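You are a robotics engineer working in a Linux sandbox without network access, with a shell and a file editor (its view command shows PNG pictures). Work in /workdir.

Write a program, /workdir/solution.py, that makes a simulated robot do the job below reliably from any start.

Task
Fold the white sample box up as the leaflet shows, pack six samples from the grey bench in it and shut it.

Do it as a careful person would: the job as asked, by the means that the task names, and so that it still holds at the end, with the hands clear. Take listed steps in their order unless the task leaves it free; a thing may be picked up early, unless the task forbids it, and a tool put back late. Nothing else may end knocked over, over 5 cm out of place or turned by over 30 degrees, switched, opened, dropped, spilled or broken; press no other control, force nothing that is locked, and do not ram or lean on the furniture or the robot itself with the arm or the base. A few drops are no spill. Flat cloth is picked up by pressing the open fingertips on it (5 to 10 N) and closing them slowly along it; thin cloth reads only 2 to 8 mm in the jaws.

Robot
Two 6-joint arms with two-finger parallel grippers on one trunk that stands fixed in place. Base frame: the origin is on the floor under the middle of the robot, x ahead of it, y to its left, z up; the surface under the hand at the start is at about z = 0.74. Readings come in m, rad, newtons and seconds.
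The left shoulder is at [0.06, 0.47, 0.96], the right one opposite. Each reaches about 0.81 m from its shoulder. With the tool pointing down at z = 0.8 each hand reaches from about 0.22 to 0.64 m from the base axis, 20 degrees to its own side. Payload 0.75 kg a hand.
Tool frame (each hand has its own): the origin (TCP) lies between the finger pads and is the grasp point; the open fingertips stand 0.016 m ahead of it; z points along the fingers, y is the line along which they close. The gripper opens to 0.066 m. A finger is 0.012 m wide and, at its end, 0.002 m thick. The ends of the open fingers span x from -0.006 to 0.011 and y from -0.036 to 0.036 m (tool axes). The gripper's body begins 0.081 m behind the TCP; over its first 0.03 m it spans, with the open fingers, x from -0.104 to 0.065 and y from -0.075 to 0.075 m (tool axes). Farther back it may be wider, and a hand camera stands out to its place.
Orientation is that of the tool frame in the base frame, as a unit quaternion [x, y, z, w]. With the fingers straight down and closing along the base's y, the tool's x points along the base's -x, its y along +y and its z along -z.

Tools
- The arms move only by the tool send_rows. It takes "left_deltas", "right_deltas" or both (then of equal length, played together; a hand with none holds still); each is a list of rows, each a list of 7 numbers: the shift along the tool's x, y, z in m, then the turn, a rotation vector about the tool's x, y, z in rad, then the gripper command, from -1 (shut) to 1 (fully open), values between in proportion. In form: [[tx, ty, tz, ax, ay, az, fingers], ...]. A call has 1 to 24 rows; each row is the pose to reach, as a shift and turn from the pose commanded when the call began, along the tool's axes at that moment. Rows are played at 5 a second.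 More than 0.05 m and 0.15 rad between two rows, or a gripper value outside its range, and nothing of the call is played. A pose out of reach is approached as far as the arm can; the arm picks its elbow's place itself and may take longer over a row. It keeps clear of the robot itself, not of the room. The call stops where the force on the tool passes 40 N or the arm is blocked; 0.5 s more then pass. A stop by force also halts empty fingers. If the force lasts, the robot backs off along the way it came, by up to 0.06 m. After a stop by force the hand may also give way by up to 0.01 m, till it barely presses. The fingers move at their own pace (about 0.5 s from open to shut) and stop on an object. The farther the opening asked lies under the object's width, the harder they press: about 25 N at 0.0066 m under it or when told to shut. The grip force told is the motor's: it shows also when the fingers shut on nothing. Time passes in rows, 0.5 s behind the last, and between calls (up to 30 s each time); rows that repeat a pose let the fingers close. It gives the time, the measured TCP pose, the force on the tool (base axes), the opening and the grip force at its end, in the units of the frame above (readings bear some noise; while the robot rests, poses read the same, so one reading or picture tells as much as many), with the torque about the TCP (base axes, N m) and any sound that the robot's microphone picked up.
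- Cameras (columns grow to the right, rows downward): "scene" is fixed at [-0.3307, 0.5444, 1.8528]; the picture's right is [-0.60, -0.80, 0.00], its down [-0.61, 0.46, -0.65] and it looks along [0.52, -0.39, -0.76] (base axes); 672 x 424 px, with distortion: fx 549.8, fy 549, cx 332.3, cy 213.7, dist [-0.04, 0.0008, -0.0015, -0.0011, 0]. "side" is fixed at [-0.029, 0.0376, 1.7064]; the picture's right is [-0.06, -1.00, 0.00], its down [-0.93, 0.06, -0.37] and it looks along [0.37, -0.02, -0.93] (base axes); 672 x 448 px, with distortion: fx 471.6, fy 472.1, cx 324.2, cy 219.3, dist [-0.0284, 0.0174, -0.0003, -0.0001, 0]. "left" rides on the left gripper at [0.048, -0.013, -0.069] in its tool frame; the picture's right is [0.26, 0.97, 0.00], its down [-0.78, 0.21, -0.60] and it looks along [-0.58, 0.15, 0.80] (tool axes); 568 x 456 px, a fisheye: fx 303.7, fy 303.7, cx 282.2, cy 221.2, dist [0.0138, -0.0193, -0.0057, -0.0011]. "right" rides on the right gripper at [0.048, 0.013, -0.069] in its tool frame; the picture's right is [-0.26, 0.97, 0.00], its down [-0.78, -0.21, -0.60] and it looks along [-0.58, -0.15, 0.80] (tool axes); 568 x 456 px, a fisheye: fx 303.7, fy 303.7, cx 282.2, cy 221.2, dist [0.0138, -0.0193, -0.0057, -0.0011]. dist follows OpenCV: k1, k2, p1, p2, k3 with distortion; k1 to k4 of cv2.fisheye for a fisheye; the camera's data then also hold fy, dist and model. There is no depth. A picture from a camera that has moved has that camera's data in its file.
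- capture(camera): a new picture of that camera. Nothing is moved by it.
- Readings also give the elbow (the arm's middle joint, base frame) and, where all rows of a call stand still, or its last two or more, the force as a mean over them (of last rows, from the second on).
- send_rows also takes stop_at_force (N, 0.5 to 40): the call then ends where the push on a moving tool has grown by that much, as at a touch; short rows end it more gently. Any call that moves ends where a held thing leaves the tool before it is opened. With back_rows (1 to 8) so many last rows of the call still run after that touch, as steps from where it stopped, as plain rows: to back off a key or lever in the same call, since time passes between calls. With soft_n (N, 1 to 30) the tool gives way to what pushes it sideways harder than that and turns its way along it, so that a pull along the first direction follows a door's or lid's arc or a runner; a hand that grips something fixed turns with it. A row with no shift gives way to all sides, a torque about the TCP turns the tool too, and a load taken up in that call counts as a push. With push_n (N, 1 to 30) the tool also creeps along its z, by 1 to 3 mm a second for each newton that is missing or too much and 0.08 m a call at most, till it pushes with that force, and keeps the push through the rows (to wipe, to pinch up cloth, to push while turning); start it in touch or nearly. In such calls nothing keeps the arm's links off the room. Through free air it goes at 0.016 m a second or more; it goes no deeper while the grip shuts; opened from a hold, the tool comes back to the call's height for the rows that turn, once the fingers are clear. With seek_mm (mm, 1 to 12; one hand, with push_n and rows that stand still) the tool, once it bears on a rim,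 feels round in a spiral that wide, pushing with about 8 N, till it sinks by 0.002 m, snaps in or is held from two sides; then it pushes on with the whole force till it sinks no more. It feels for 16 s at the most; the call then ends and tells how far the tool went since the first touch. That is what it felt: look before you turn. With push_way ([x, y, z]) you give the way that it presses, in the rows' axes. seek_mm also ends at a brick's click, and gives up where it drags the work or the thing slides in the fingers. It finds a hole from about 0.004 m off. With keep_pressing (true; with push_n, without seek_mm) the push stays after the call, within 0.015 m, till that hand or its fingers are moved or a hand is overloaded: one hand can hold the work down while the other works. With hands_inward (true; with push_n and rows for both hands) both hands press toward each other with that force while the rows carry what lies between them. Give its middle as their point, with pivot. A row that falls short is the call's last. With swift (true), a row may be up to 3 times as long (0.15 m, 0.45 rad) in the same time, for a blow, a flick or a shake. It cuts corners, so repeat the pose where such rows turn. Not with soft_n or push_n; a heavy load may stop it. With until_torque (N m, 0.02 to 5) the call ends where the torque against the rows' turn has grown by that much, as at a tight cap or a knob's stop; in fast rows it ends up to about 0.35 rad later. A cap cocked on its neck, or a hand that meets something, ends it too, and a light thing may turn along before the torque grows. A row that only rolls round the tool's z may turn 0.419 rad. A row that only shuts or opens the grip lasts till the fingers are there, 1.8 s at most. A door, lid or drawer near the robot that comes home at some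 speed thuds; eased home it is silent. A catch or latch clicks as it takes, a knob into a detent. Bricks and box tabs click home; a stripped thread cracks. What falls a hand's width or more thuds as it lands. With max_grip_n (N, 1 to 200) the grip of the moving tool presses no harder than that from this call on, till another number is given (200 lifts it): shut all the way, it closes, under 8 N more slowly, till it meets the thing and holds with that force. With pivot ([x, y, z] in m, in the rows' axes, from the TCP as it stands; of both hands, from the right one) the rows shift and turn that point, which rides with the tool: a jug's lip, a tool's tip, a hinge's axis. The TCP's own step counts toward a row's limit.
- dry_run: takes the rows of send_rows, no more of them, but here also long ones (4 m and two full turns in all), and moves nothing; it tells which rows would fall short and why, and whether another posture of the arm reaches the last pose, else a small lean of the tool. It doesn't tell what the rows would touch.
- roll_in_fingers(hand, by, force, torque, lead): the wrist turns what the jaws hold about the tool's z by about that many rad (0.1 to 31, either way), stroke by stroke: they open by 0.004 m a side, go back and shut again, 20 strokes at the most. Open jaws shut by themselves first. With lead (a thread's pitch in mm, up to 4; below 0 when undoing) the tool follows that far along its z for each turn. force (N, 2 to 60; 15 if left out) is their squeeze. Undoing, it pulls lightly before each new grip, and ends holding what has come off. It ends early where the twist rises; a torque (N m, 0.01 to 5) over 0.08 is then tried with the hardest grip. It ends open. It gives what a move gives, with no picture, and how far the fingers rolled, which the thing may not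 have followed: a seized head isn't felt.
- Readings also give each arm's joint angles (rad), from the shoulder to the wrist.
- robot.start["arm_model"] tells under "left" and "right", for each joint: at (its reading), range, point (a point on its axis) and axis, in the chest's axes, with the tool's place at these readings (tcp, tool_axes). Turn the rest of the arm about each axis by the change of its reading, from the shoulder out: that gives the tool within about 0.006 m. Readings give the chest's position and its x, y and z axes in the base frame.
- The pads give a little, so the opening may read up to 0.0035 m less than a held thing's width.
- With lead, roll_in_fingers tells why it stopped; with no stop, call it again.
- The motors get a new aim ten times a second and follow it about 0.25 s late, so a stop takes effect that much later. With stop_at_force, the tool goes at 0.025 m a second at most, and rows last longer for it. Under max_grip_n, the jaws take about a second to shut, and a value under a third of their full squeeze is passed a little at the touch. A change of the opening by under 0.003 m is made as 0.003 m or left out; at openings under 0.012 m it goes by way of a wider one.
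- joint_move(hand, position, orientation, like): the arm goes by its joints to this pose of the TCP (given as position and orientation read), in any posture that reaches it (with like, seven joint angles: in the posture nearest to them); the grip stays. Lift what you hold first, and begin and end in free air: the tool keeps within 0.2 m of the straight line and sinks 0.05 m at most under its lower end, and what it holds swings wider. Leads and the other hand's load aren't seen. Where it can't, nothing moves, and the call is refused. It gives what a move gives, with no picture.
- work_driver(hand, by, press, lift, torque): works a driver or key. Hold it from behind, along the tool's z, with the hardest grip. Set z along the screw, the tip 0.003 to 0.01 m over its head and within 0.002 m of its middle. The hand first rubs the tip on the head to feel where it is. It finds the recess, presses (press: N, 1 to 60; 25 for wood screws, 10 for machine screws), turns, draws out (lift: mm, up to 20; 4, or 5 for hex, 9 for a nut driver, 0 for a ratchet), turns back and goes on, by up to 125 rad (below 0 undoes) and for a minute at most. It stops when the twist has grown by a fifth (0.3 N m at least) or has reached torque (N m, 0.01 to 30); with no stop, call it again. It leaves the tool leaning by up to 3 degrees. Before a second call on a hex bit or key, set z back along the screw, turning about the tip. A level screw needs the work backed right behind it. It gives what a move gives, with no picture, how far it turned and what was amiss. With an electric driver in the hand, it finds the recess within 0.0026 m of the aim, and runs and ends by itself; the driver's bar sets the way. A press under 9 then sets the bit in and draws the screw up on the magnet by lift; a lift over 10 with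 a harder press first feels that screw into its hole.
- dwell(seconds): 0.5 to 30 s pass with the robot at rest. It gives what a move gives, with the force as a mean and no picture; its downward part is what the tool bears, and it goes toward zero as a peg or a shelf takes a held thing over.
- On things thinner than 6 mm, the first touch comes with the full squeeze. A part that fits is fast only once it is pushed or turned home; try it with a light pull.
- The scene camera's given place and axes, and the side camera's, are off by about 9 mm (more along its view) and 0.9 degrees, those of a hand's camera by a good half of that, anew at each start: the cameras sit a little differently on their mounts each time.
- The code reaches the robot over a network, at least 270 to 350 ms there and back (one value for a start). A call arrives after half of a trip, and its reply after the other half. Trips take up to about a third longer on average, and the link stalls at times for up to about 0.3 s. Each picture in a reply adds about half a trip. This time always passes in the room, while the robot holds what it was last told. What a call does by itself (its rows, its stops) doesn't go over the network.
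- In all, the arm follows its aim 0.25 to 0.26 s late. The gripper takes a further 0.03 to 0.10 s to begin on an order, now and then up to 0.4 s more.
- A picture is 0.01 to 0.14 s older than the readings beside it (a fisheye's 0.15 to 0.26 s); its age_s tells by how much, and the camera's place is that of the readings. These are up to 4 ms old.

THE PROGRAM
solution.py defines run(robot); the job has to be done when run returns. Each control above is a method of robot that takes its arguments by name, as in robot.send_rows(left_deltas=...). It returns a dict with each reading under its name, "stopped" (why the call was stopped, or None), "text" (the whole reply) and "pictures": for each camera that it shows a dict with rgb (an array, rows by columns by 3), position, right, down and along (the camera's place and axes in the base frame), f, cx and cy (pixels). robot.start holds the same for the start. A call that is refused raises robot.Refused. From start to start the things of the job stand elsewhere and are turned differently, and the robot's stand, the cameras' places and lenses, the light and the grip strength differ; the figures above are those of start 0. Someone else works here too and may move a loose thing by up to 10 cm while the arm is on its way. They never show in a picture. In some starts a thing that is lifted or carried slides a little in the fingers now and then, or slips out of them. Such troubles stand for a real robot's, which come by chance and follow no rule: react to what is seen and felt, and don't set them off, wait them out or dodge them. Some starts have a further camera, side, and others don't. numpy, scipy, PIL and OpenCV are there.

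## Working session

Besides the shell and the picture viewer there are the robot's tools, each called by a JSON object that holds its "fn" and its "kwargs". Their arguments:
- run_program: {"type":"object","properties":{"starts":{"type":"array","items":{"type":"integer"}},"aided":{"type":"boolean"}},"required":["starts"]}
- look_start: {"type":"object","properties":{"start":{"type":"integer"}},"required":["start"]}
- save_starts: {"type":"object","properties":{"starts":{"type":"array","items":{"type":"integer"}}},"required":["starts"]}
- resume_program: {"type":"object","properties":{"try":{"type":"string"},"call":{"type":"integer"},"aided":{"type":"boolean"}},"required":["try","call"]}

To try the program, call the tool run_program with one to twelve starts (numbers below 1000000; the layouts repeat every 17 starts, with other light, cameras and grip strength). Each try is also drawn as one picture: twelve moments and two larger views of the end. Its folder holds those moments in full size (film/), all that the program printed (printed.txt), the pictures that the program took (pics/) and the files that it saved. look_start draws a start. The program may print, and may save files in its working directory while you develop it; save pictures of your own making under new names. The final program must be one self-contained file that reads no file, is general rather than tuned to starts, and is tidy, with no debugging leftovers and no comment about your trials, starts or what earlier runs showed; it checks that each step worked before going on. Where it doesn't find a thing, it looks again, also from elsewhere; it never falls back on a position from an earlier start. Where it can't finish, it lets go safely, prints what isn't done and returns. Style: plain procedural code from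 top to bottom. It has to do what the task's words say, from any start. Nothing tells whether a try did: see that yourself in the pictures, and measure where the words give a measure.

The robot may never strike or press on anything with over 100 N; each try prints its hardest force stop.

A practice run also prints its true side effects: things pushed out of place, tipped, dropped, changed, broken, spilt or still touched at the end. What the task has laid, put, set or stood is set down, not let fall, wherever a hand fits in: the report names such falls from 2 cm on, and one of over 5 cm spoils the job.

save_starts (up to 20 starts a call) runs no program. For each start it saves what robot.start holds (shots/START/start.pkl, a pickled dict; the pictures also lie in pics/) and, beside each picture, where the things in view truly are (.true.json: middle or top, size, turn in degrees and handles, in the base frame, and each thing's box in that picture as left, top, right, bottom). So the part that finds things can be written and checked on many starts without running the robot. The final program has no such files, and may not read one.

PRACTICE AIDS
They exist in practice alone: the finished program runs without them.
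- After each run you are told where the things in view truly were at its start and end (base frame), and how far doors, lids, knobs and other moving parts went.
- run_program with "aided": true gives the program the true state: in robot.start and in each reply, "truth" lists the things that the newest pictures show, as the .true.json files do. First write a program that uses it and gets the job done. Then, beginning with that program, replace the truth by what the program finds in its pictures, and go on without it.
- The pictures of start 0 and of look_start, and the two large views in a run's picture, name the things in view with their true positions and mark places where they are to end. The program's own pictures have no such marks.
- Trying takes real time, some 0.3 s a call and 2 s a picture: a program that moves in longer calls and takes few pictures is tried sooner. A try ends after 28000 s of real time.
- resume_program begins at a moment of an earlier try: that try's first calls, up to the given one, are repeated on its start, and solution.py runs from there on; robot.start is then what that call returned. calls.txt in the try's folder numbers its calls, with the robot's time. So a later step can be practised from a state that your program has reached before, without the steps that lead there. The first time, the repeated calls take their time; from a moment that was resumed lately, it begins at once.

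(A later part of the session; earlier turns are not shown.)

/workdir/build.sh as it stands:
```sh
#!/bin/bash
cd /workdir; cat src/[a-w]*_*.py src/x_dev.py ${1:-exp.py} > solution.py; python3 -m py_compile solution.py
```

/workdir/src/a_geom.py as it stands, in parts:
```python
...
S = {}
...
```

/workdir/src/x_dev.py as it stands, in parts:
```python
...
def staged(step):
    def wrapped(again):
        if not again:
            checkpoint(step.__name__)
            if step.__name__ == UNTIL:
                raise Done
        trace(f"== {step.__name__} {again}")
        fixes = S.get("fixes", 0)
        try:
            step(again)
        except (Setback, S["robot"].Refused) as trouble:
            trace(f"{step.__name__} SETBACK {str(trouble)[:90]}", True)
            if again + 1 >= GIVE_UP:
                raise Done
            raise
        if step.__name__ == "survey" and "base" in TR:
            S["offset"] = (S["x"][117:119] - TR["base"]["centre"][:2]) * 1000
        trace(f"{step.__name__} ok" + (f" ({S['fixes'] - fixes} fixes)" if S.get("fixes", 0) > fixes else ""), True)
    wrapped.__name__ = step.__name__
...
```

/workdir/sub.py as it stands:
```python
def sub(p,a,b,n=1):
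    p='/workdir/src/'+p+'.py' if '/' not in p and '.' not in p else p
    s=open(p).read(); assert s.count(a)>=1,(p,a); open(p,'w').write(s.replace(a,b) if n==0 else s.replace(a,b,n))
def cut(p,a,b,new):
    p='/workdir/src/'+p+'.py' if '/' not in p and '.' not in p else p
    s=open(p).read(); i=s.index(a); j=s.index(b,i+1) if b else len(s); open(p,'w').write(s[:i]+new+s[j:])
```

```bash
cd /workdir && python3 - <<'E'
from sub import *
sub('src/x_dev.py','''if S.get("fixes", 0) > fixes else ""), True)''','''if S.get("fixes", 0) > fixes else ""))''')
E
./build.sh exp_empty.py
```

```text
(no output)
```

{"fn": "run_program", "kwargs": {"starts": [102,103,104,105,106,107,108,109,110,111,112,113], "aided": true}}

```text
start 102: the program ran to its end; ended at 516 s after 255 calls; force stops 1, the hardest at 42 N; side effects: none; picture: runs/079_start102/film.png
truly, at the start (base frame, m): white sample box middle [0.417, 0.175, 0.741], turned 29.0 degrees; sample middle [0.546, -0.045, 0.749], turned -113.0 degrees; white sample box inside top [0.416, 0.177, 0.743], turned 29.0 degrees; sample middle [0.45, -0.128, 0.749], turned -103.0 degrees; sample middle [0.358, -0.046, 0.749], turned -118.0 degrees; sample middle [0.223, -0.075, 0.749], turned -118.0 degrees; sample middle [0.362, -0.223, 0.749], turned -96.0 degrees; sample middle [0.309, -0.141, 0.749], turned -95.0 degrees; white sample box left side middle [0.313, 0.117, 0.741], turned to 0.0 degrees (shut 90.0, open 0.0); white sample box left front ear middle [0.365, 0.024, 0.741], turned to -0.0 degrees (shut 90.0, open 0.0); white sample box left back ear middle [0.262, 0.208, 0.741], turned to 0.0 degrees (shut 90.0, open 0.0); white sample box front wall middle [0.468, 0.084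, 0.741], turned to -0.0 degrees (shut 90.0, open 0.0); white sample box wall top middle [0.48, 0.062, 0.741], turned to -0.0 degrees (shut 90.0, open 0.0); white sample box back wall middle [0.366, 0.266, 0.741], turned to -0.0 degrees (shut 90.0, open 0.0); white sample box inner wall middle [0.493, 0.04, 0.741], turned to 0.0 degrees (shut 90.0, open 0.0); white sample box left lid wing middle [0.221, 0.302, 0.741], turned to 0.0 degrees (shut 90.0, open 0.0)
truly, at the end (base frame, m): white sample box middle [0.397, 0.116, 0.742], turned 1.0 degrees; sample middle [0.583, -0.377, 0.749], turned 177.0 degrees; white sample box inside top [0.397, 0.117, 0.743], turned 1.0 degrees; sample middle [0.503, -0.378, 0.749], turned 177.0 degrees; sample middle [0.423, -0.378, 0.749], turned 177.0 degrees; sample middle [0.343, -0.382, 0.749], turned 180.0 degrees; sample middle [0.582, -0.297, 0.749], turned 179.0 degrees; sample middle [0.346, -0.304, 0.749], turned 177.0 degrees; white sample box left lid wing middle [0.286, 0.321, 0.742], turned to 0.7 degrees (shut 90.0, open 0.0); white sample box lid flap middle [0.394, 0.414, 0.742], turned to 0.1 degrees (shut 90.0, open 0.0); white sample box lid middle [0.395, 0.319, 0.742], turned to -0.2 degrees (shut 90.0, open 0.0); white sample box left back ear middle [0.278, 0.218, 0.745], turned to 0.9 degrees (shut 90.0, open 0.0); white sample box back wall middle [0.396, 0.22, 0.742], turned to 0.2 degrees (shut 90.0, open 0.0); white sample box right lid wing middle [0.504, 0.323, 0.742], turned to -0.0 degrees (shut 90.0, open 0.0); white sample box right back ear middle [0.515, 0.221, 0.742], turned to 0.9 degrees (shut 90.0, open 0.0); white sample box left side middle [0.278, 0.115, 0.745], turned to 9.2 degrees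 (shut 90.0, open 0.0)
truly, parts that move: white sample box left side turns from 90 (shut) to 0 (open) degrees: 0 at the start, 0 to 12.9 on the way, 9.2 at the end; white sample box left front ear turns from 90 (shut) to 0 (open) degrees: -0 at the start, -0 to 0.4 on the way, 0.4 at the end; white sample box left back ear turns from 90 (shut) to 0 (open) degrees: 0 at the start, 0 to 0.9 on the way, 0.9 at the end; white sample box front wall turns from 90 (shut) to 0 (open) degrees: -0 at the start, -0 to 2.4 on the way, 0.4 at the end; white sample box wall top turns from 90 (shut) to 0 (open) degrees: -0 at the start, -0.5 to -0 on the way, -0.5 at the end; white sample box back wall turns from 90 (shut) to 0 (open) degrees: -0 at the start, -0 to 3.6 on the way, 0.2 at the end; white sample box inner wall turns from 90 (shut) to 0 (open) degrees: 0 at the start, -0.3 to 0 on the way, -0.3 at the end; white sample box left lid wing turns from 90 (shut) to 0 (open) degrees: 0 at the start, 0 to 1.3 on the way, 0.7 at the end
303 start_sides SETBACK the near side stayed flat
Setback: the near side stayed flat
367 start_sides SETBACK the near side stayed flat
Setback: the near side stayed flat
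446 start_sides SETBACK stopped in row 8 (right hand): the force on the tool passed its limit at 42 N (the reading
Setback: stopped in row 8 (right hand): the force on the tool passed its limit at 42 N (the readings are from after the stop); the commanded pose is now the measured one
506 start_sides SETBACK the far side stayed flat
Setback: the far side stayed flat
Not done: starting the sides, folding the sides up, turning the front ears in, rolling the front wall over, turning the back ears in, raising the back wall, bending the lid's flaps, packing the samples, shutting the lid

start 103: the program ran to its end; ended at 2619 s after 1330 calls; force stops 0; side effects: sample was let fall 3 cm into its place; picture: runs/079_start103/film.png
truly, at the start (base frame, m): white sample box middle [0.374, 0.135, 0.741], turned 12.0 degrees; sample middle [0.51, -0.205, 0.749], turned -97.0 degrees; white sample box inside top [0.374, 0.137, 0.743], turned 12.0 degrees; sample middle [0.417, -0.132, 0.749], turned -105.0 degrees; sample middle [0.543, -0.086, 0.749], turned -62.0 degrees; sample middle [0.316, -0.118, 0.749], turned -105.0 degrees; sample middle [0.432, -0.264, 0.749], turned -88.0 degrees; sample middle [0.352, -0.233, 0.749], turned -60.0 degrees; white sample box left side middle [0.257, 0.11, 0.741], turned to 0.0 degrees (shut 90.0, open 0.0); white sample box front wall middle [0.396, 0.033, 0.741], turned to -0.0 degrees (shut 90.0, open 0.0); white sample box back wall middle [0.353, 0.237, 0.741], turned to -0.0 degrees (shut 90.0, open 0.0); white sample box left front ear middle [0.28, 0.006, 0.741], turned to -0.0 degrees (shut 90.0, open 0.0); white sample box wall top middle [0.401, 0.008, 0.741], turned to -0.0 degrees (shut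 90.0, open 0.0); white sample box left back ear middle [0.236, 0.212, 0.741], turned to 0.0 degrees (shut 90.0, open 0.0); white sample box inner wall middle [0.406, -0.017, 0.741], turned to 0.0 degrees (shut 90.0, open 0.0); white sample box right side middle [0.491, 0.159, 0.741], turned to 0.0 degrees (shut 90.0, open 0.0)
truly, at the end (base frame, m): white sample box middle [0.413, -0.115, 0.741], turned -10.0 degrees; sample middle [0.59, -0.376, 0.749], turned 177.0 degrees; white sample box inside top [0.413, -0.113, 0.743], turned -10.0 degrees; sample middle [0.513, -0.376, 0.749], turned 179.0 degrees; sample middle [0.432, -0.376, 0.749], turned 178.0 degrees; sample middle [0.352, -0.375, 0.749], turned 180.0 degrees; sample middle [0.353, -0.153, 0.77], turned 168.0 degrees; sample middle [0.469, -0.091, 0.752], turned 168.0 degrees; white sample box wall top middle [0.399, -0.192, 0.787], turned to 89.2 degrees (shut 90.0, open 0.0); white sample box front wall middle [0.398, -0.195, 0.764], turned to 89.3 degrees (shut 90.0, open 0.0); white sample box left front ear middle [0.332, -0.18, 0.764], turned to 89.6 degrees (shut 90.0, open 0.0); white sample box inner wall middle [0.4, -0.188, 0.765], turned to 89.9 degrees (shut 90.0, open 0.0); white sample box lid flap middle [0.457, 0.129, 0.868], turned to 56.2 degrees (shut 90.0, open 0.0); white sample box right front ear middle [0.466, -0.204, 0.764], turned to 89.6 degrees (shut 90.0, open 0.0); white sample box left lid wing middle [0.343, 0.08, 0.82], turned to 48.2 degrees (shut 90.0, open 0.0); white sample box left side middle [0.318, -0.098, 0.764], turned to 89.7 degrees (shut 90.0, open 0.0)
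truly, parts that move: white sample box left side turns from 90 (shut) to 0 (open) degrees: 0 at the start, 0 to 161.3 on the way, 89.7 at the end; white sample box front wall turns from 90 (shut) to 0 (open) degrees: -0 at the start, -0 to 91.5 on the way, 89.3 at the end; white sample box back wall turns from 90 (shut) to 0 (open) degrees: -0 at the start, -0.3 to 33.5 on the way, 33.4 at the end; white sample box left front ear turns from 90 (shut) to 0 (open) degrees: -0 at the start, -78.9 to 149.2 on the way, 89.6 at the end; white sample box wall top turns from 90 (shut) to 0 (open) degrees: -0 at the start, -0 to 97.2 on the way, 89.2 at the end; white sample box left back ear turns from 90 (shut) to 0 (open) degrees: 0 at the start, -78.9 to 167.1 on the way, 88.5 at the end; white sample box inner wall turns from 90 (shut) to 0 (open) degrees: 0 at the start, 0 to 109.5 on the way, 89.9 at the end; white sample box right side turns from 90 (shut) to 0 (open) degrees: 0 at the start, 0 to 160.6 on the way, 89.1 at the end
1236 pack SETBACK the samples could not be packed
Setback: the samples could not be packed
1688 pack SETBACK the samples could not be packed
Setback: the samples could not be packed
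2150 pack SETBACK the samples could not be packed
Setback: the samples could not be packed
2607 pack SETBACK the samples could not be packed
Setback: the samples could not be packed
Not done: packing the samples, shutting the lid

start 104: the program ran to its end; ended at 1140 s after 489 calls; force stops 0; side effects: none; picture: runs/079_start104/film.png
truly, at the start (base frame, m): white sample box middle [0.465, 0.237, 0.741], turned 31.0 degrees; sample middle [0.601, -0.061, 0.749], turned -93.0 degrees; white sample box inside top [0.464, 0.238, 0.743], turned 31.0 degrees; sample middle [0.499, -0.082, 0.749], turned -85.0 degrees; sample middle [0.413, -0.07, 0.749], turned -60.0 degrees; sample middle [0.528, -0.164, 0.749], turned -94.0 degrees; sample middle [0.531, 0.02, 0.749], turned -68.0 degrees; sample middle [0.394, 0.012, 0.749], turned -81.0 degrees; white sample box left side middle [0.363, 0.175, 0.741], turned to 0.0 degrees (shut 90.0, open 0.0); white sample box left back ear middle [0.31, 0.265, 0.741], turned to 0.0 degrees (shut 90.0, open 0.0); white sample box left front ear middle [0.417, 0.084, 0.741], turned to -0.0 degrees (shut 90.0, open 0.0); white sample box back wall middle [0.412, 0.326, 0.741], turned to -0.0 degrees (shut 90.0, open 0.0); white sample box left lid wing middle [0.266, 0.358, 0.741], turned to 0.0 degrees (shut 90.0, open 0.0); white sample box front wall middle [0.518, 0.147, 0.741], turned to -0.0 degrees (shut 90.0, open 0.0); white sample box wall top middle [0.532, 0.125, 0.741], turned to -0.0 degrees (shut 90.0, open 0.0); white sample box inner wall middle [0.545, 0.103, 0.741], turned to 0.0 degrees (shut 90.0, open 0.0)
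truly, at the end (base frame, m): white sample box middle [0.416, -0.127, 0.741], turned -10.0 degrees; sample middle [0.411, -0.158, 0.752], turned 170.0 degrees; white sample box inside top [0.416, -0.126, 0.743], turned -10.0 degrees; sample middle [0.357, -0.147, 0.752], turned 170.0 degrees; sample middle [0.423, -0.093, 0.752], turned 170.0 degrees; sample middle [0.466, -0.168, 0.752], turned 169.0 degrees; sample middle [0.371, -0.083, 0.752], turned 169.0 degrees; sample middle [0.475, -0.1, 0.752], turned 170.0 degrees; white sample box wall top middle [0.402, -0.205, 0.787], turned to 89.3 degrees (shut 90.0, open 0.0); white sample box front wall middle [0.402, -0.208, 0.764], turned to 89.3 degrees (shut 90.0, open 0.0); white sample box left front ear middle [0.335, -0.193, 0.764], turned to 89.6 degrees (shut 90.0, open 0.0); white sample box inner wall middle [0.403, -0.201, 0.765], turned to 89.8 degrees (shut 90.0, open 0.0); white sample box lid flap middle [0.403, -0.198, 0.762], turned to 88.4 degrees (shut 90.0, open 0.0); white sample box right front ear middle [0.469, -0.216, 0.764], turned to 89.6 degrees (shut 90.0, open 0.0); white sample box lid middle [0.417, -0.123, 0.783], turned to 91.9 degrees (shut 90.0, open 0.0); white sample box left lid wing middle [0.325, -0.109, 0.766], turned to 87.6 degrees (shut 90.0, open 0.0)
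truly, parts that move: white sample box left side turns from 90 (shut) to 0 (open) degrees: 0 at the start, 0 to 161.2 on the way, 89.4 at the end; white sample box left back ear turns from 90 (shut) to 0 (open) degrees: 0 at the start, -78.9 to 166.8 on the way, 90 at the end; white sample box left front ear turns from 90 (shut) to 0 (open) degrees: -0 at the start, -78.9 to 150.7 on the way, 89.6 at the end; white sample box back wall turns from 90 (shut) to 0 (open) degrees: -0 at the start, -1.3 to 90.6 on the way, 90.5 at the end; white sample box left lid wing turns from 90 (shut) to 0 (open) degrees: 0 at the start, 0 to 100 on the way, 87.6 at the end; white sample box front wall turns from 90 (shut) to 0 (open) degrees: -0 at the start, -0 to 90.9 on the way, 89.3 at the end; white sample box wall top turns from 90 (shut) to 0 (open) degrees: -0 at the start, -0 to 98.5 on the way, 89.3 at the end; white sample box inner wall turns from 90 (shut) to 0 (open) degrees: 0 at the start, 0 to 109.8 on the way, 89.8 at the end
702 bend_lid_flaps SETBACK the left lid wing did not stay bent
Setback: the left lid wing did not stay bent
The box is folded, packed and shut.

start 105: the program ran to its end; ended at 996 s after 440 calls; force stops 0; side effects: none; picture: runs/079_start105/film.png
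truly, at the start (base frame, m): white sample box middle [0.449, 0.249, 0.741], turned 17.0 degrees; sample middle [0.486, -0.097, 0.749], turned -110.0 degrees; white sample box inside top [0.448, 0.25, 0.743], turned 17.0 degrees; sample middle [0.36, -0.164, 0.749], turned -70.0 degrees; sample middle [0.34, 0.005, 0.749], turned -96.0 degrees; sample middle [0.257, -0.059, 0.749], turned -77.0 degrees; sample middle [0.521, -0.18, 0.749], turned -61.0 degrees; sample middle [0.435, -0.01, 0.749], turned -104.0 degrees; white sample box left side middle [0.334, 0.215, 0.741], turned to 0.0 degrees (shut 90.0, open 0.0); white sample box left front ear middle [0.365, 0.112, 0.741], turned to -0.0 degrees (shut 90.0, open 0.0); white sample box front wall middle [0.478, 0.149, 0.741], turned to -0.0 degrees (shut 90.0, open 0.0); white sample box wall top middle [0.486, 0.124, 0.741], turned to -0.0 degrees (shut 90.0, open 0.0); white sample box inner wall middle [0.493, 0.1, 0.741], turned to 0.0 degrees (shut 90.0, open 0.0); white sample box left back ear middle [0.305, 0.314, 0.741], turned to 0.0 degrees (shut 90.0, open 0.0); white sample box back wall middle [0.419, 0.349, 0.741], turned to -0.0 degrees (shut 90.0, open 0.0); white sample box right side middle [0.563, 0.283, 0.741], turned to 0.0 degrees (shut 90.0, open 0.0)
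truly, at the end (base frame, m): white sample box middle [0.401, -0.127, 0.741], turned -9.0 degrees; sample middle [0.394, -0.16, 0.752], turned 171.0 degrees; white sample box inside top [0.401, -0.126, 0.743], turned -9.0 degrees; sample middle [0.34, -0.151, 0.752], turned 170.0 degrees; sample middle [0.406, -0.094, 0.752], turned 170.0 degrees; sample middle [0.449, -0.168, 0.752], turned 169.0 degrees; sample middle [0.353, -0.084, 0.752], turned 170.0 degrees; sample middle [0.46, -0.104, 0.752], turned 170.0 degrees; white sample box wall top middle [0.388, -0.205, 0.787], turned to 89.6 degrees (shut 90.0, open 0.0); white sample box front wall middle [0.388, -0.208, 0.764], turned to 89.3 degrees (shut 90.0, open 0.0); white sample box left front ear middle [0.321, -0.194, 0.764], turned to 89.6 degrees (shut 90.0, open 0.0); white sample box inner wall middle [0.389, -0.201, 0.764], turned to 89.5 degrees (shut 90.0, open 0.0); white sample box lid flap middle [0.39, -0.198, 0.762], turned to 88.4 degrees (shut 90.0, open 0.0); white sample box right front ear middle [0.456, -0.215, 0.764], turned to 89.6 degrees (shut 90.0, open 0.0); white sample box lid middle [0.401, -0.123, 0.783], turned to 92.0 degrees (shut 90.0, open 0.0); white sample box left lid wing middle [0.309, -0.11, 0.766], turned to 87.6 degrees (shut 90.0, open 0.0)
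truly, parts that move: white sample box left side turns from 90 (shut) to 0 (open) degrees: 0 at the start, 0 to 161.2 on the way, 89.4 at the end; white sample box left front ear turns from 90 (shut) to 0 (open) degrees: -0 at the start, -78.9 to 149.2 on the way, 89.6 at the end; white sample box front wall turns from 90 (shut) to 0 (open) degrees: -0 at the start, -0 to 90.5 on the way, 89.3 at the end; white sample box wall top turns from 90 (shut) to 0 (open) degrees: -0 at the start, -0 to 97.8 on the way, 89.6 at the end; white sample box inner wall turns from 90 (shut) to 0 (open) degrees: 0 at the start, 0 to 110.5 on the way, 89.5 at the end; white sample box left back ear turns from 90 (shut) to 0 (open) degrees: 0 at the start, -78.9 to 166.8 on the way, 90 at the end; white sample box back wall turns from 90 (shut) to 0 (open) degrees: -0 at the start, -1.3 to 90.5 on the way, 90.5 at the end; white sample box right side turns from 90 (shut) to 0 (open) degrees: 0 at the start, 0 to 160.9 on the way, 89.4 at the end
The box is folded, packed and shut.

start 106: the program ran to its end; ended at 1030 s after 450 calls; force stops 0; side effects: none; picture: runs/079_start106/film.png
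truly, at the start (base frame, m): white sample box middle [0.448, 0.206, 0.741], turned -3.0 degrees; sample middle [0.506, -0.023, 0.749], turned -72.0 degrees; white sample box inside top [0.449, 0.207, 0.743], turned -3.0 degrees; sample middle [0.322, -0.017, 0.749], turned -82.0 degrees; sample middle [0.257, -0.117, 0.749], turned -99.0 degrees; sample middle [0.407, -0.031, 0.749], turned -61.0 degrees; sample middle [0.53, -0.123, 0.749], turned -112.0 degrees; sample middle [0.352, -0.126, 0.749], turned -100.0 degrees; white sample box left front ear middle [0.323, 0.106, 0.741], turned to -0.0 degrees (shut 90.0, open 0.0); white sample box left side middle [0.329, 0.213, 0.741], turned to 0.0 degrees (shut 90.0, open 0.0); white sample box front wall middle [0.442, 0.101, 0.741], turned to -0.0 degrees (shut 90.0, open 0.0); white sample box wall top middle [0.441, 0.076, 0.741], turned to -0.0 degrees (shut 90.0, open 0.0); white sample box inner wall middle [0.439, 0.05, 0.741], turned to 0.0 degrees (shut 90.0, open 0.0); white sample box left back ear middle [0.336, 0.316, 0.741], turned to 0.0 degrees (shut 90.0, open 0.0); white sample box right front ear middle [0.561, 0.092, 0.741], turned to -0.0 degrees (shut 90.0, open 0.0); white sample box back wall middle [0.455, 0.31, 0.741], turned to -0.0 degrees (shut 90.0, open 0.0)
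truly, at the end (base frame, m): white sample box middle [0.408, -0.131, 0.741], turned -11.0 degrees; sample middle [0.403, -0.165, 0.752], turned 168.0 degrees; white sample box inside top [0.409, -0.13, 0.743], turned -11.0 degrees; sample middle [0.349, -0.154, 0.752], turned 169.0 degrees; sample middle [0.415, -0.101, 0.752], turned 169.0 degrees; sample middle [0.461, -0.175, 0.752], turned 169.0 degrees; sample middle [0.362, -0.09, 0.752], turned 168.0 degrees; sample middle [0.469, -0.111, 0.752], turned 168.0 degrees; white sample box wall top middle [0.393, -0.209, 0.787], turned to 89.8 degrees (shut 90.0, open 0.0); white sample box front wall middle [0.393, -0.212, 0.764], turned to 89.3 degrees (shut 90.0, open 0.0); white sample box left front ear middle [0.327, -0.195, 0.764], turned to 89.6 degrees (shut 90.0, open 0.0); white sample box inner wall middle [0.394, -0.205, 0.764], turned to 89.3 degrees (shut 90.0, open 0.0); white sample box lid flap middle [0.395, -0.201, 0.762], turned to 88.4 degrees (shut 90.0, open 0.0); white sample box right front ear middle [0.46, -0.221, 0.764], turned to 89.6 degrees (shut 90.0, open 0.0); white sample box lid middle [0.409, -0.127, 0.783], turned to 92.0 degrees (shut 90.0, open 0.0); white sample box left side middle [0.314, -0.113, 0.764], turned to 90.0 degrees (shut 90.0, open 0.0)
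truly, parts that move: white sample box left front ear turns from 90 (shut) to 0 (open) degrees: -0 at the start, -78.9 to 151 on the way, 89.6 at the end; white sample box left side turns from 90 (shut) to 0 (open) degrees: 0 at the start, 0 to 161.3 on the way, 90 at the end; white sample box front wall turns from 90 (shut) to 0 (open) degrees: -0 at the start, -0 to 90.5 on the way, 89.3 at the end; white sample box wall top turns from 90 (shut) to 0 (open) degrees: -0 at the start, -0 to 98 on the way, 89.8 at the end; white sample box inner wall turns from 90 (shut) to 0 (open) degrees: 0 at the start, 0 to 110.1 on the way, 89.3 at the end; white sample box left back ear turns from 90 (shut) to 0 (open) degrees: 0 at the start, -78.9 to 166.7 on the way, 90 at the end; white sample box right front ear turns from 90 (shut) to 0 (open) degrees: -0 at the start, -78.9 to 147.4 on the way, 89.6 at the end; white sample box back wall turns from 90 (shut) to 0 (open) degrees: -0 at the start, -1.3 to 90.5 on the way, 90.5 at the end
The box is folded, packed and shut.

start 107: the program ran to its end; ended at 735 s after 334 calls; force stops 2, the hardest at 40 N; side effects: none; picture: runs/079_start107/film.png
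truly, at the start (base frame, m): white sample box middle [0.485, 0.177, 0.741], turned -28.0 degrees; sample middle [0.575, -0.146, 0.749], turned -74.0 degrees; white sample box inside top [0.486, 0.179, 0.743], turned -28.0 degrees; sample middle [0.577, -0.066, 0.749], turned -85.0 degrees; sample middle [0.363, -0.187, 0.749], turned -101.0 degrees; sample middle [0.473, -0.185, 0.749], turned -94.0 degrees; sample middle [0.48, -0.095, 0.749], turned -84.0 degrees; sample middle [0.323, -0.021, 0.749], turned -84.0 degrees; white sample box left front ear middle [0.33, 0.14, 0.741], turned to -0.0 degrees (shut 90.0, open 0.0); white sample box wall top middle [0.423, 0.063, 0.741], turned to -0.0 degrees (shut 90.0, open 0.0); white sample box inner wall middle [0.411, 0.04, 0.741], turned to 0.0 degrees (shut 90.0, open 0.0); white sample box front wall middle [0.436, 0.086, 0.741], turned to -0.0 degrees (shut 90.0, open 0.0); white sample box left side middle [0.381, 0.234, 0.741], turned to 0.0 degrees (shut 90.0, open 0.0); white sample box right front ear middle [0.539, 0.027, 0.741], turned to -0.0 degrees (shut 90.0, open 0.0); white sample box left back ear middle [0.43, 0.325, 0.741], turned to 0.0 degrees (shut 90.0, open 0.0); white sample box right side middle [0.59, 0.121, 0.741], turned to 0.0 degrees (shut 90.0, open 0.0)
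truly, at the end (base frame, m): white sample box middle [0.406, -0.024, 0.742], turned -1.0 degrees; sample middle [0.593, -0.375, 0.749], turned 179.0 degrees; white sample box inside top [0.406, -0.023, 0.743], turned -1.0 degrees; sample middle [0.514, -0.376, 0.749], turned -180.0 degrees; sample middle [0.435, -0.374, 0.749], turned 180.0 degrees; sample middle [0.353, -0.377, 0.749], turned 178.0 degrees; sample middle [0.592, -0.292, 0.749], turned 0.0 degrees; sample middle [0.514, -0.296, 0.749], turned -179.0 degrees; white sample box lid flap middle [0.409, 0.274, 0.742], turned to 0.1 degrees (shut 90.0, open 0.0); white sample box inner wall middle [0.405, -0.132, 0.805], turned to 12.3 degrees (shut 90.0, open 0.0); white sample box left lid wing middle [0.299, 0.183, 0.742], turned to 1.2 degrees (shut 90.0, open 0.0); white sample box lid middle [0.408, 0.179, 0.742], turned to -0.0 degrees (shut 90.0, open 0.0); white sample box wall top middle [0.405, -0.135, 0.78], turned to 34.5 degrees (shut 90.0, open 0.0); white sample box front wall middle [0.405, -0.12, 0.759], turned to 50.5 degrees (shut 90.0, open 0.0); white sample box left front ear middle [0.335, -0.105, 0.766], turned to 83.6 degrees (shut 90.0, open 0.0); white sample box right lid wing middle [0.518, 0.181, 0.742], turned to 1.3 degrees (shut 90.0, open 0.0)
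truly, parts that move: white sample box left front ear turns from 90 (shut) to 0 (open) degrees: -0 at the start, -78.9 to 151.6 on the way, 83.6 at the end; white sample box wall top turns from 90 (shut) to 0 (open) degrees: -0 at the start, -0.1 to 63.6 on the way, 34.5 at the end; white sample box inner wall turns from 90 (shut) to 0 (open) degrees: 0 at the start, 0 to 27.5 on the way, 12.3 at the end; white sample box front wall turns from 90 (shut) to 0 (open) degrees: -0 at the start, -0 to 91.6 on the way, 50.5 at the end; white sample box left side turns from 90 (shut) to 0 (open) degrees: 0 at the start, 0 to 161.4 on the way, 85.6 at the end; white sample box right front ear turns from 90 (shut) to 0 (open) degrees: -0 at the start, -78.8 to 147 on the way, 83.5 at the end; white sample box left back ear turns from 90 (shut) to 0 (open) degrees: 0 at the start, -78.9 to 0.7 on the way, -43.8 at the end; white sample box right side turns from 90 (shut) to 0 (open) degrees: 0 at the start, 0 to 160.8 on the way, 85.5 at the end
264 look left shift_box:12 FAILED
264 start_sides SETBACK the box is not as I expected it
Setback: the box is not as I expected it
419 start_sides SETBACK stopped in row 8 (left hand): the force on the tool passed its limit at 40 N (the readings
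Setback: stopped in row 8 (left hand): the force on the tool passed its limit at 40 N (the readings are from after the stop); the commanded pose is now the measured one
652 fold_front SETBACK stopped in row 9 (right hand): the force on the tool passed its limit at 40 N (the reading
Setback: stopped in row 9 (right hand): the force on the tool passed its limit at 40 N (the readings are from after the stop); the commanded pose is now the measured one
681 look left pin:10 FAILED
681 fold_front SETBACK the box is not as I expected it
Setback: the box is not as I expected it
702 look left pin:10 FAILED
702 fold_front SETBACK the box is not as I expected it
Setback: the box is not as I expected it
724 look left pin:10 FAILED
724 fold_front SETBACK the box is not as I expected it
Setback: the box is not as I expected it
Not done: rolling the front wall over, turning the back ears in, raising the back wall, bending the lid's flaps, packing the samples, shutting the lid

start 108: the program ran to its end; ended at 1129 s after 485 calls; force stops 0; side effects: none; picture: runs/079_start108/film.png
truly, at the start (base frame, m): white sample box middle [0.41, 0.166, 0.741], turned -22.0 degrees; sample middle [0.388, -0.158, 0.749], turned -110.0 degrees; white sample box inside top [0.411, 0.168, 0.743], turned -22.0 degrees; sample middle [0.3, -0.153, 0.749], turned -100.0 degrees; sample middle [0.53, -0.113, 0.749], turned -69.0 degrees; sample middle [0.318, -0.05, 0.749], turned -119.0 degrees; sample middle [0.43, -0.075, 0.749], turned -101.0 degrees; sample middle [0.378, -0.231, 0.749], turned -89.0 degrees; white sample box front wall middle [0.371, 0.069, 0.741], turned to -0.0 degrees (shut 90.0, open 0.0); white sample box left front ear middle [0.26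, 0.112, 0.741], turned to -0.0 degrees (shut 90.0, open 0.0); white sample box wall top middle [0.362, 0.045, 0.741], turned to -0.0 degrees (shut 90.0, open 0.0); white sample box left side middle [0.3, 0.211, 0.741], turned to 0.0 degrees (shut 90.0, open 0.0); white sample box inner wall middle [0.352, 0.022, 0.741], turned to 0.0 degrees (shut 90.0, open 0.0); white sample box back wall middle [0.449, 0.263, 0.741], turned to -0.0 degrees (shut 90.0, open 0.0); white sample box right front ear middle [0.481, 0.022, 0.741], turned to -0.0 degrees (shut 90.0, open 0.0); white sample box left back ear middle [0.339, 0.307, 0.741], turned to 0.0 degrees (shut 90.0, open 0.0)
truly, at the end (base frame, m): white sample box middle [0.407, -0.136, 0.741], turned -10.0 degrees; sample middle [0.399, -0.168, 0.752], turned 171.0 degrees; white sample box inside top [0.408, -0.134, 0.743], turned -10.0 degrees; sample middle [0.343, -0.156, 0.752], turned 169.0 degrees; sample middle [0.412, -0.105, 0.752], turned 170.0 degrees; sample middle [0.454, -0.177, 0.752], turned 169.0 degrees; sample middle [0.36, -0.092, 0.752], turned 169.0 degrees; sample middle [0.467, -0.114, 0.752], turned 169.0 degrees; white sample box wall top middle [0.393, -0.213, 0.786], turned to 90.8 degrees (shut 90.0, open 0.0); white sample box front wall middle [0.393, -0.216, 0.764], turned to 89.3 degrees (shut 90.0, open 0.0); white sample box left front ear middle [0.326, -0.201, 0.764], turned to 89.6 degrees (shut 90.0, open 0.0); white sample box inner wall middle [0.394, -0.209, 0.764], turned to 88.3 degrees (shut 90.0, open 0.0); white sample box lid flap middle [0.395, -0.206, 0.762], turned to 88.4 degrees (shut 90.0, open 0.0); white sample box lid middle [0.408, -0.131, 0.783], turned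 to 91.9 degrees (shut 90.0, open 0.0); white sample box left lid wing middle [0.317, -0.117, 0.766], turned to 87.6 degrees (shut 90.0, open 0.0); white sample box left side middle [0.312, -0.118, 0.764], turned to 89.4 degrees (shut 90.0, open 0.0)
truly, parts that move: white sample box front wall turns from 90 (shut) to 0 (open) degrees: -0 at the start, -0 to 91.1 on the way, 89.3 at the end; white sample box left front ear turns from 90 (shut) to 0 (open) degrees: -0 at the start, -78.9 to 148.5 on the way, 89.6 at the end; white sample box wall top turns from 90 (shut) to 0 (open) degrees: -0 at the start, -0 to 97.6 on the way, 90.8 at the end; white sample box left side turns from 90 (shut) to 0 (open) degrees: 0 at the start, 0 to 161.1 on the way, 89.4 at the end; white sample box inner wall turns from 90 (shut) to 0 (open) degrees: 0 at the start, 0 to 109.9 on the way, 88.3 at the end; white sample box back wall turns from 90 (shut) to 0 (open) degrees: -0 at the start, -1.3 to 90.5 on the way, 90.5 at the end; white sample box right front ear turns from 90 (shut) to 0 (open) degrees: -0 at the start, -78.7 to 147.3 on the way, 89.6 at the end; white sample box left back ear turns from 90 (shut) to 0 (open) degrees: 0 at the start, -78.9 to 167.5 on the way, 90 at the end
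The box is folded, packed and shut.

start 109: the program ran to its end; ended at 1072 s after 476 calls; force stops 0; side effects: none; picture: runs/079_start109/film.png
truly, at the start (base frame, m): white sample box middle [0.389, 0.145, 0.741], turned 8.0 degrees; sample middle [0.488, -0.149, 0.749], turned -88.0 degrees; white sample box inside top [0.389, 0.146, 0.743], turned 8.0 degrees; sample middle [0.519, -0.224, 0.749], turned -82.0 degrees; sample middle [0.422, -0.239, 0.749], turned -78.0 degrees; sample middle [0.321, -0.248, 0.749], turned -67.0 degrees; sample middle [0.405, -0.112, 0.749], turned -96.0 degrees; sample middle [0.318, -0.102, 0.749], turned -119.0 degrees; white sample box front wall middle [0.403, 0.041, 0.741], turned to -0.0 degrees (shut 90.0, open 0.0); white sample box wall top middle [0.406, 0.016, 0.741], turned to -0.0 degrees (shut 90.0, open 0.0); white sample box left front ear middle [0.285, 0.023, 0.741], turned to -0.0 degrees (shut 90.0, open 0.0); white sample box inner wall middle [0.41, -0.01, 0.741], turned to 0.0 degrees (shut 90.0, open 0.0); white sample box left side middle [0.271, 0.129, 0.741], turned to 0.0 degrees (shut 90.0, open 0.0); white sample box right front ear middle [0.521, 0.054, 0.741], turned to -0.0 degrees (shut 90.0, open 0.0); white sample box right side middle [0.507, 0.16, 0.741], turned to 0.0 degrees (shut 90.0, open 0.0); white sample box back wall middle [0.375, 0.248, 0.741], turned to -0.0 degrees (shut 90.0, open 0.0)
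truly, at the end (base frame, m): white sample box middle [0.411, -0.129, 0.741], turned -10.0 degrees; sample middle [0.406, -0.161, 0.752], turned 170.0 degrees; white sample box inside top [0.411, -0.127, 0.743], turned -10.0 degrees; sample middle [0.352, -0.153, 0.752], turned 169.0 degrees; sample middle [0.418, -0.095, 0.752], turned 171.0 degrees; sample middle [0.46, -0.171, 0.752], turned 169.0 degrees; sample middle [0.365, -0.085, 0.752], turned 169.0 degrees; sample middle [0.473, -0.106, 0.752], turned 170.0 degrees; white sample box wall top middle [0.397, -0.206, 0.787], turned to 89.8 degrees (shut 90.0, open 0.0); white sample box front wall middle [0.397, -0.209, 0.764], turned to 89.3 degrees (shut 90.0, open 0.0); white sample box left front ear middle [0.33, -0.194, 0.764], turned to 89.6 degrees (shut 90.0, open 0.0); white sample box inner wall middle [0.398, -0.202, 0.764], turned to 89.3 degrees (shut 90.0, open 0.0); white sample box lid flap middle [0.399, -0.199, 0.762], turned to 88.4 degrees (shut 90.0, open 0.0); white sample box right front ear middle [0.464, -0.218, 0.764], turned to 89.6 degrees (shut 90.0, open 0.0); white sample box lid middle [0.411, -0.124, 0.783], turned to 92.0 degrees (shut 90.0, open 0.0); white sample box left side middle [0.316, -0.112, 0.764], turned to 90.2 degrees (shut 90.0, open 0.0)
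truly, parts that move: white sample box front wall turns from 90 (shut) to 0 (open) degrees: -0 at the start, -0 to 90.1 on the way, 89.3 at the end; white sample box wall top turns from 90 (shut) to 0 (open) degrees: -0 at the start, -0 to 98.1 on the way, 89.8 at the end; white sample box left front ear turns from 90 (shut) to 0 (open) degrees: -0 at the start, -78.9 to 147.4 on the way, 89.6 at the end; white sample box inner wall turns from 90 (shut) to 0 (open) degrees: 0 at the start, 0 to 109.6 on the way, 89.3 at the end; white sample box left side turns from 90 (shut) to 0 (open) degrees: 0 at the start, 0 to 161.2 on the way, 90.2 at the end; white sample box right front ear turns from 90 (shut) to 0 (open) degrees: -0 at the start, -78.9 to 146.4 on the way, 89.6 at the end; white sample box right side turns from 90 (shut) to 0 (open) degrees: 0 at the start, 0 to 161 on the way, 89.4 at the end; white sample box back wall turns from 90 (shut) to 0 (open) degrees: -0 at the start, -1.2 to 90.5 on the way, 90.5 at the end
The box is folded, packed and shut.

start 110: the program ran to its end; ended at 1277 s after 586 calls; force stops 0; side effects: none; picture: runs/079_start110/film.png
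truly, at the start (base frame, m): white sample box middle [0.353, 0.279, 0.741], turned 10.0 degrees; sample middle [0.495, 0.026, 0.749], turned -123.0 degrees; white sample box inside top [0.353, 0.28, 0.743], turned 10.0 degrees; sample middle [0.385, 0.016, 0.749], turned -77.0 degrees; sample middle [0.284, -0.065, 0.749], turned -131.0 degrees; sample middle [0.587, -0.02, 0.749], turned -92.0 degrees; sample middle [0.471, -0.122, 0.749], turned -79.0 degrees; sample middle [0.283, 0.018, 0.749], turned -91.0 degrees; white sample box front wall middle [0.372, 0.176, 0.741], turned to -0.0 degrees (shut 90.0, open 0.0); white sample box wall top middle [0.376, 0.15, 0.741], turned to -0.0 degrees (shut 90.0, open 0.0); white sample box inner wall middle [0.38, 0.125, 0.741], turned to 0.0 degrees (shut 90.0, open 0.0); white sample box right front ear middle [0.489, 0.194, 0.741], turned to -0.0 degrees (shut 90.0, open 0.0); white sample box left front ear middle [0.255, 0.153, 0.741], turned to -0.0 degrees (shut 90.0, open 0.0); white sample box right side middle [0.471, 0.299, 0.741], turned to 0.0 degrees (shut 90.0, open 0.0); white sample box left side middle [0.236, 0.258, 0.741], turned to 0.0 degrees (shut 90.0, open 0.0); white sample box back wall middle [0.335, 0.381, 0.741], turned to -0.0 degrees (shut 90.0, open 0.0)
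truly, at the end (base frame, m): white sample box middle [0.408, -0.134, 0.741], turned -10.0 degrees; sample middle [0.401, -0.166, 0.752], turned 171.0 degrees; white sample box inside top [0.408, -0.133, 0.743], turned -10.0 degrees; sample middle [0.347, -0.158, 0.752], turned 169.0 degrees; sample middle [0.413, -0.102, 0.752], turned 170.0 degrees; sample middle [0.456, -0.173, 0.752], turned 169.0 degrees; sample middle [0.36, -0.09, 0.752], turned 170.0 degrees; sample middle [0.467, -0.112, 0.752], turned 169.0 degrees; white sample box wall top middle [0.394, -0.212, 0.786], turned to 91.8 degrees (shut 90.0, open 0.0); white sample box front wall middle [0.394, -0.215, 0.764], turned to 89.3 degrees (shut 90.0, open 0.0); white sample box left front ear middle [0.327, -0.2, 0.764], turned to 89.6 degrees (shut 90.0, open 0.0); white sample box inner wall middle [0.395, -0.208, 0.764], turned to 87.3 degrees (shut 90.0, open 0.0); white sample box lid flap middle [0.395, -0.205, 0.762], turned to 88.4 degrees (shut 90.0, open 0.0); white sample box right front ear middle [0.461, -0.224, 0.764], turned to 89.6 degrees (shut 90.0, open 0.0); white sample box lid middle [0.409, -0.13, 0.783], turned to 92.0 degrees (shut 90.0, open 0.0); white sample box left lid wing middle [0.317, -0.116, 0.766], turned to 87.6 degrees (shut 90.0, open 0.0)
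truly, parts that move: white sample box front wall turns from 90 (shut) to 0 (open) degrees: -0 at the start, -0 to 90.9 on the way, 89.3 at the end; white sample box wall top turns from 90 (shut) to 0 (open) degrees: -0 at the start, -0 to 98.5 on the way, 91.8 at the end; white sample box inner wall turns from 90 (shut) to 0 (open) degrees: 0 at the start, 0 to 110.5 on the way, 87.3 at the end; white sample box right front ear turns from 90 (shut) to 0 (open) degrees: -0 at the start, -78.8 to 149.7 on the way, 89.6 at the end; white sample box left front ear turns from 90 (shut) to 0 (open) degrees: -0 at the start, -78.9 to 149.8 on the way, 89.6 at the end; white sample box right side turns from 90 (shut) to 0 (open) degrees: 0 at the start, 0 to 160.8 on the way, 89.5 at the end; white sample box left side turns from 90 (shut) to 0 (open) degrees: 0 at the start, 0 to 161.2 on the way, 89.4 at the end; white sample box back wall turns from 90 (shut) to 0 (open) degrees: -0 at the start, -1.3 to 90.5 on the way, 90.5 at the end
The box is folded, packed and shut.

start 111: the program ran to its end; ended at 1060 s after 458 calls; force stops 0; side effects: none; picture: runs/079_start111/film.png
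truly, at the start (base frame, m): white sample box middle [0.435, 0.215, 0.741], turned 20.0 degrees; sample middle [0.372, -0.027, 0.749], turned -63.0 degrees; white sample box inside top [0.435, 0.217, 0.743], turned 20.0 degrees; sample middle [0.554, -0.133, 0.749], turned -95.0 degrees; sample middle [0.555, -0.009, 0.749], turned -72.0 degrees; sample middle [0.475, -0.125, 0.749], turned -81.0 degrees; sample middle [0.378, -0.109, 0.749], turned -84.0 degrees; sample middle [0.476, -0.05, 0.749], turned -93.0 degrees; white sample box left side middle [0.323, 0.175, 0.741], turned to 0.0 degrees (shut 90.0, open 0.0); white sample box left front ear middle [0.359, 0.074, 0.741], turned to -0.0 degrees (shut 90.0, open 0.0); white sample box front wall middle [0.47, 0.117, 0.741], turned to -0.0 degrees (shut 90.0, open 0.0); white sample box wall top middle [0.479, 0.092, 0.741], turned to -0.0 degrees (shut 90.0, open 0.0); white sample box inner wall middle [0.487, 0.068, 0.741], turned to 0.0 degrees (shut 90.0, open 0.0); white sample box left back ear middle [0.288, 0.273, 0.741], turned to 0.0 degrees (shut 90.0, open 0.0); white sample box back wall middle [0.4, 0.313, 0.741], turned to -0.0 degrees (shut 90.0, open 0.0); white sample box right side middle [0.547, 0.255, 0.741], turned to 0.0 degrees (shut 90.0, open 0.0)
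truly, at the end (base frame, m): white sample box middle [0.408, -0.131, 0.741], turned -9.0 degrees; sample middle [0.402, -0.164, 0.752], turned 170.0 degrees; white sample box inside top [0.408, -0.129, 0.743], turned -9.0 degrees; sample middle [0.349, -0.153, 0.752], turned 170.0 degrees; sample middle [0.414, -0.097, 0.752], turned 171.0 degrees; sample middle [0.458, -0.173, 0.752], turned 171.0 degrees; sample middle [0.36, -0.089, 0.752], turned 170.0 degrees; sample middle [0.468, -0.108, 0.752], turned 170.0 degrees; white sample box wall top middle [0.395, -0.208, 0.787], turned to 89.8 degrees (shut 90.0, open 0.0); white sample box front wall middle [0.395, -0.212, 0.764], turned to 89.3 degrees (shut 90.0, open 0.0); white sample box left front ear middle [0.328, -0.197, 0.764], turned to 89.6 degrees (shut 90.0, open 0.0); white sample box inner wall middle [0.396, -0.205, 0.764], turned to 89.3 degrees (shut 90.0, open 0.0); white sample box lid flap middle [0.397, -0.201, 0.762], turned to 88.3 degrees (shut 90.0, open 0.0); white sample box right front ear middle [0.463, -0.219, 0.764], turned to 89.6 degrees (shut 90.0, open 0.0); white sample box lid middle [0.409, -0.126, 0.783], turned to 92.0 degrees (shut 90.0, open 0.0); white sample box left side middle [0.312, -0.116, 0.764], turned to 89.4 degrees (shut 90.0, open 0.0)
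truly, parts that move: white sample box left side turns from 90 (shut) to 0 (open) degrees: 0 at the start, 0 to 161.2 on the way, 89.4 at the end; white sample box left front ear turns from 90 (shut) to 0 (open) degrees: -0 at the start, -78.9 to 152 on the way, 89.6 at the end; white sample box front wall turns from 90 (shut) to 0 (open) degrees: -0 at the start, -0 to 90.3 on the way, 89.3 at the end; white sample box wall top turns from 90 (shut) to 0 (open) degrees: -0 at the start, -0 to 98.1 on the way, 89.8 at the end; white sample box inner wall turns from 90 (shut) to 0 (open) degrees: 0 at the start, 0 to 109.8 on the way, 89.3 at the end; white sample box left back ear turns from 90 (shut) to 0 (open) degrees: 0 at the start, -78.9 to 166.8 on the way, 89.9 at the end; white sample box back wall turns from 90 (shut) to 0 (open) degrees: -0 at the start, -0.5 to 90.5 on the way, 90.4 at the end; white sample box right side turns from 90 (shut) to 0 (open) degrees: 0 at the start, 0 to 161.1 on the way, 89.4 at the end
The box is folded, packed and shut.

start 112: the program ran to its end; ended at 1088 s after 478 calls; force stops 0; side effects: none; picture: runs/079_start112/film.png
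truly, at the start (base frame, m): white sample box middle [0.404, 0.239, 0.741], turned -15.0 degrees; sample middle [0.54, -0.112, 0.749], turned -101.0 degrees; white sample box inside top [0.404, 0.241, 0.743], turned -15.0 degrees; sample middle [0.387, -0.132, 0.749], turned -122.0 degrees; sample middle [0.459, -0.016, 0.749], turned -68.0 degrees; sample middle [0.274, -0.123, 0.749], turned -71.0 degrees; sample middle [0.546, 0.019, 0.749], turned -92.0 degrees; sample middle [0.264, -0.012, 0.749], turned -91.0 degrees; white sample box left side middle [0.289, 0.271, 0.741], turned to 0.0 degrees (shut 90.0, open 0.0); white sample box front wall middle [0.376, 0.139, 0.741], turned to -0.0 degrees (shut 90.0, open 0.0); white sample box left front ear middle [0.261, 0.168, 0.741], turned to -0.0 degrees (shut 90.0, open 0.0); white sample box wall top middle [0.369, 0.114, 0.741], turned to -0.0 degrees (shut 90.0, open 0.0); white sample box back wall middle [0.431, 0.34, 0.741], turned to -0.0 degrees (shut 90.0, open 0.0); white sample box left back ear middle [0.316, 0.371, 0.741], turned to 0.0 degrees (shut 90.0, open 0.0); white sample box inner wall middle [0.363, 0.089, 0.741], turned to 0.0 degrees (shut 90.0, open 0.0); white sample box right side middle [0.519, 0.208, 0.741], turned to 0.0 degrees (shut 90.0, open 0.0)
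truly, at the end (base frame, m): white sample box middle [0.397, -0.13, 0.741], turned -11.0 degrees; sample middle [0.389, -0.162, 0.752], turned 168.0 degrees; white sample box inside top [0.398, -0.129, 0.743], turned -11.0 degrees; sample middle [0.337, -0.151, 0.752], turned 168.0 degrees; sample middle [0.402, -0.096, 0.752], turned 168.0 degrees; sample middle [0.444, -0.171, 0.752], turned 167.0 degrees; sample middle [0.349, -0.087, 0.752], turned 169.0 degrees; sample middle [0.456, -0.108, 0.752], turned 168.0 degrees; white sample box wall top middle [0.383, -0.208, 0.786], turned to 91.1 degrees (shut 90.0, open 0.0); white sample box front wall middle [0.382, -0.211, 0.764], turned to 89.3 degrees (shut 90.0, open 0.0); white sample box inner wall middle [0.384, -0.204, 0.764], turned to 88.0 degrees (shut 90.0, open 0.0); white sample box left front ear middle [0.316, -0.195, 0.764], turned to 89.6 degrees (shut 90.0, open 0.0); white sample box lid flap middle [0.384, -0.201, 0.762], turned to 88.4 degrees (shut 90.0, open 0.0); white sample box lid middle [0.398, -0.126, 0.783], turned to 92.0 degrees (shut 90.0, open 0.0); white sample box left lid wing middle [0.307, -0.111, 0.766], turned to 87.6 degrees (shut 90.0, open 0.0); white sample box left side middle [0.302, -0.113, 0.764], turned to 89.4 degrees (shut 90.0, open 0.0)
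truly, parts that move: white sample box left side turns from 90 (shut) to 0 (open) degrees: 0 at the start, 0 to 161 on the way, 89.4 at the end; white sample box front wall turns from 90 (shut) to 0 (open) degrees: -0 at the start, -0 to 90.8 on the way, 89.3 at the end; white sample box left front ear turns from 90 (shut) to 0 (open) degrees: -0 at the start, -78.9 to 149.5 on the way, 89.6 at the end; white sample box wall top turns from 90 (shut) to 0 (open) degrees: -0 at the start, -0 to 98.7 on the way, 91.1 at the end; white sample box back wall turns from 90 (shut) to 0 (open) degrees: -0 at the start, -1.3 to 90.5 on the way, 90.5 at the end; white sample box left back ear turns from 90 (shut) to 0 (open) degrees: 0 at the start, -78.9 to 166.8 on the way, 90 at the end; white sample box inner wall turns from 90 (shut) to 0 (open) degrees: 0 at the start, 0 to 112.1 on the way, 88 at the end; white sample box right side turns from 90 (shut) to 0 (open) degrees: 0 at the start, 0 to 161 on the way, 89.4 at the end
The box is folded, packed and shut.

start 113: the program ran to its end; ended at 1009 s after 443 calls; force stops 0; side effects: none; picture: runs/079_start113/film.png
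truly, at the start (base frame, m): white sample box middle [0.48, 0.226, 0.741], turned 1.0 degrees; sample middle [0.414, -0.045, 0.749], turned -101.0 degrees; white sample box inside top [0.48, 0.228, 0.743], turned 1.0 degrees; sample middle [0.547, -0.108, 0.749], turned -69.0 degrees; sample middle [0.347, -0.136, 0.749], turned -111.0 degrees; sample middle [0.313, -0.037, 0.749], turned -60.0 degrees; sample middle [0.462, -0.192, 0.749], turned -83.0 degrees; sample middle [0.551, -0.187, 0.749], turned -87.0 degrees; white sample box left side middle [0.361, 0.225, 0.741], turned to 0.0 degrees (shut 90.0, open 0.0); white sample box left front ear middle [0.362, 0.118, 0.741], turned to -0.0 degrees (shut 90.0, open 0.0); white sample box front wall middle [0.481, 0.122, 0.741], turned to -0.0 degrees (shut 90.0, open 0.0); white sample box left back ear middle [0.36, 0.329, 0.741], turned to 0.0 degrees (shut 90.0, open 0.0); white sample box wall top middle [0.482, 0.096, 0.741], turned to -0.0 degrees (shut 90.0, open 0.0); white sample box inner wall middle [0.482, 0.071, 0.741], turned to 0.0 degrees (shut 90.0, open 0.0); white sample box back wall middle [0.479, 0.331, 0.741], turned to -0.0 degrees (shut 90.0, open 0.0); white sample box right side middle [0.6, 0.227, 0.741], turned to 0.0 degrees (shut 90.0, open 0.0)
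truly, at the end (base frame, m): white sample box middle [0.4, -0.123, 0.741], turned -9.0 degrees; sample middle [0.393, -0.155, 0.752], turned 170.0 degrees; white sample box inside top [0.401, -0.121, 0.743], turned -9.0 degrees; sample middle [0.34, -0.145, 0.752], turned 171.0 degrees; sample middle [0.406, -0.088, 0.752], turned 169.0 degrees; sample middle [0.449, -0.162, 0.752], turned 169.0 degrees; sample middle [0.35, -0.079, 0.752], turned 171.0 degrees; sample middle [0.459, -0.097, 0.752], turned 170.0 degrees; white sample box wall top middle [0.388, -0.201, 0.786], turned to 90.8 degrees (shut 90.0, open 0.0); white sample box front wall middle [0.387, -0.204, 0.764], turned to 89.3 degrees (shut 90.0, open 0.0); white sample box left front ear middle [0.32, -0.189, 0.764], turned to 89.6 degrees (shut 90.0, open 0.0); white sample box inner wall middle [0.388, -0.197, 0.764], turned to 88.3 degrees (shut 90.0, open 0.0); white sample box lid flap middle [0.389, -0.194, 0.762], turned to 88.3 degrees (shut 90.0, open 0.0); white sample box right front ear middle [0.455, -0.212, 0.764], turned to 89.6 degrees (shut 90.0, open 0.0); white sample box lid middle [0.401, -0.119, 0.783], turned to 92.0 degrees (shut 90.0, open 0.0); white sample box left lid wing middle [0.309, -0.106, 0.766], turned to 87.6 degrees (shut 90.0, open 0.0)
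truly, parts that move: white sample box left side turns from 90 (shut) to 0 (open) degrees: 0 at the start, 0 to 161.2 on the way, 89.4 at the end; white sample box left front ear turns from 90 (shut) to 0 (open) degrees: -0 at the start, -78.9 to 149.8 on the way, 89.6 at the end; white sample box front wall turns from 90 (shut) to 0 (open) degrees: -0 at the start, -0 to 90.3 on the way, 89.3 at the end; white sample box left back ear turns from 90 (shut) to 0 (open) degrees: 0 at the start, -78.9 to 167.2 on the way, 90 at the end; white sample box wall top turns from 90 (shut) to 0 (open) degrees: -0 at the start, -0 to 97.9 on the way, 90.8 at the end; white sample box inner wall turns from 90 (shut) to 0 (open) degrees: 0 at the start, 0 to 110.1 on the way, 88.3 at the end; white sample box back wall turns from 90 (shut) to 0 (open) degrees: -0 at the start, -1.3 to 90.5 on the way, 90.5 at the end; white sample box right side turns from 90 (shut) to 0 (open) degrees: 0 at the start, 0 to 161 on the way, 89.4 at the end
The box is folded, packed and shut.
```

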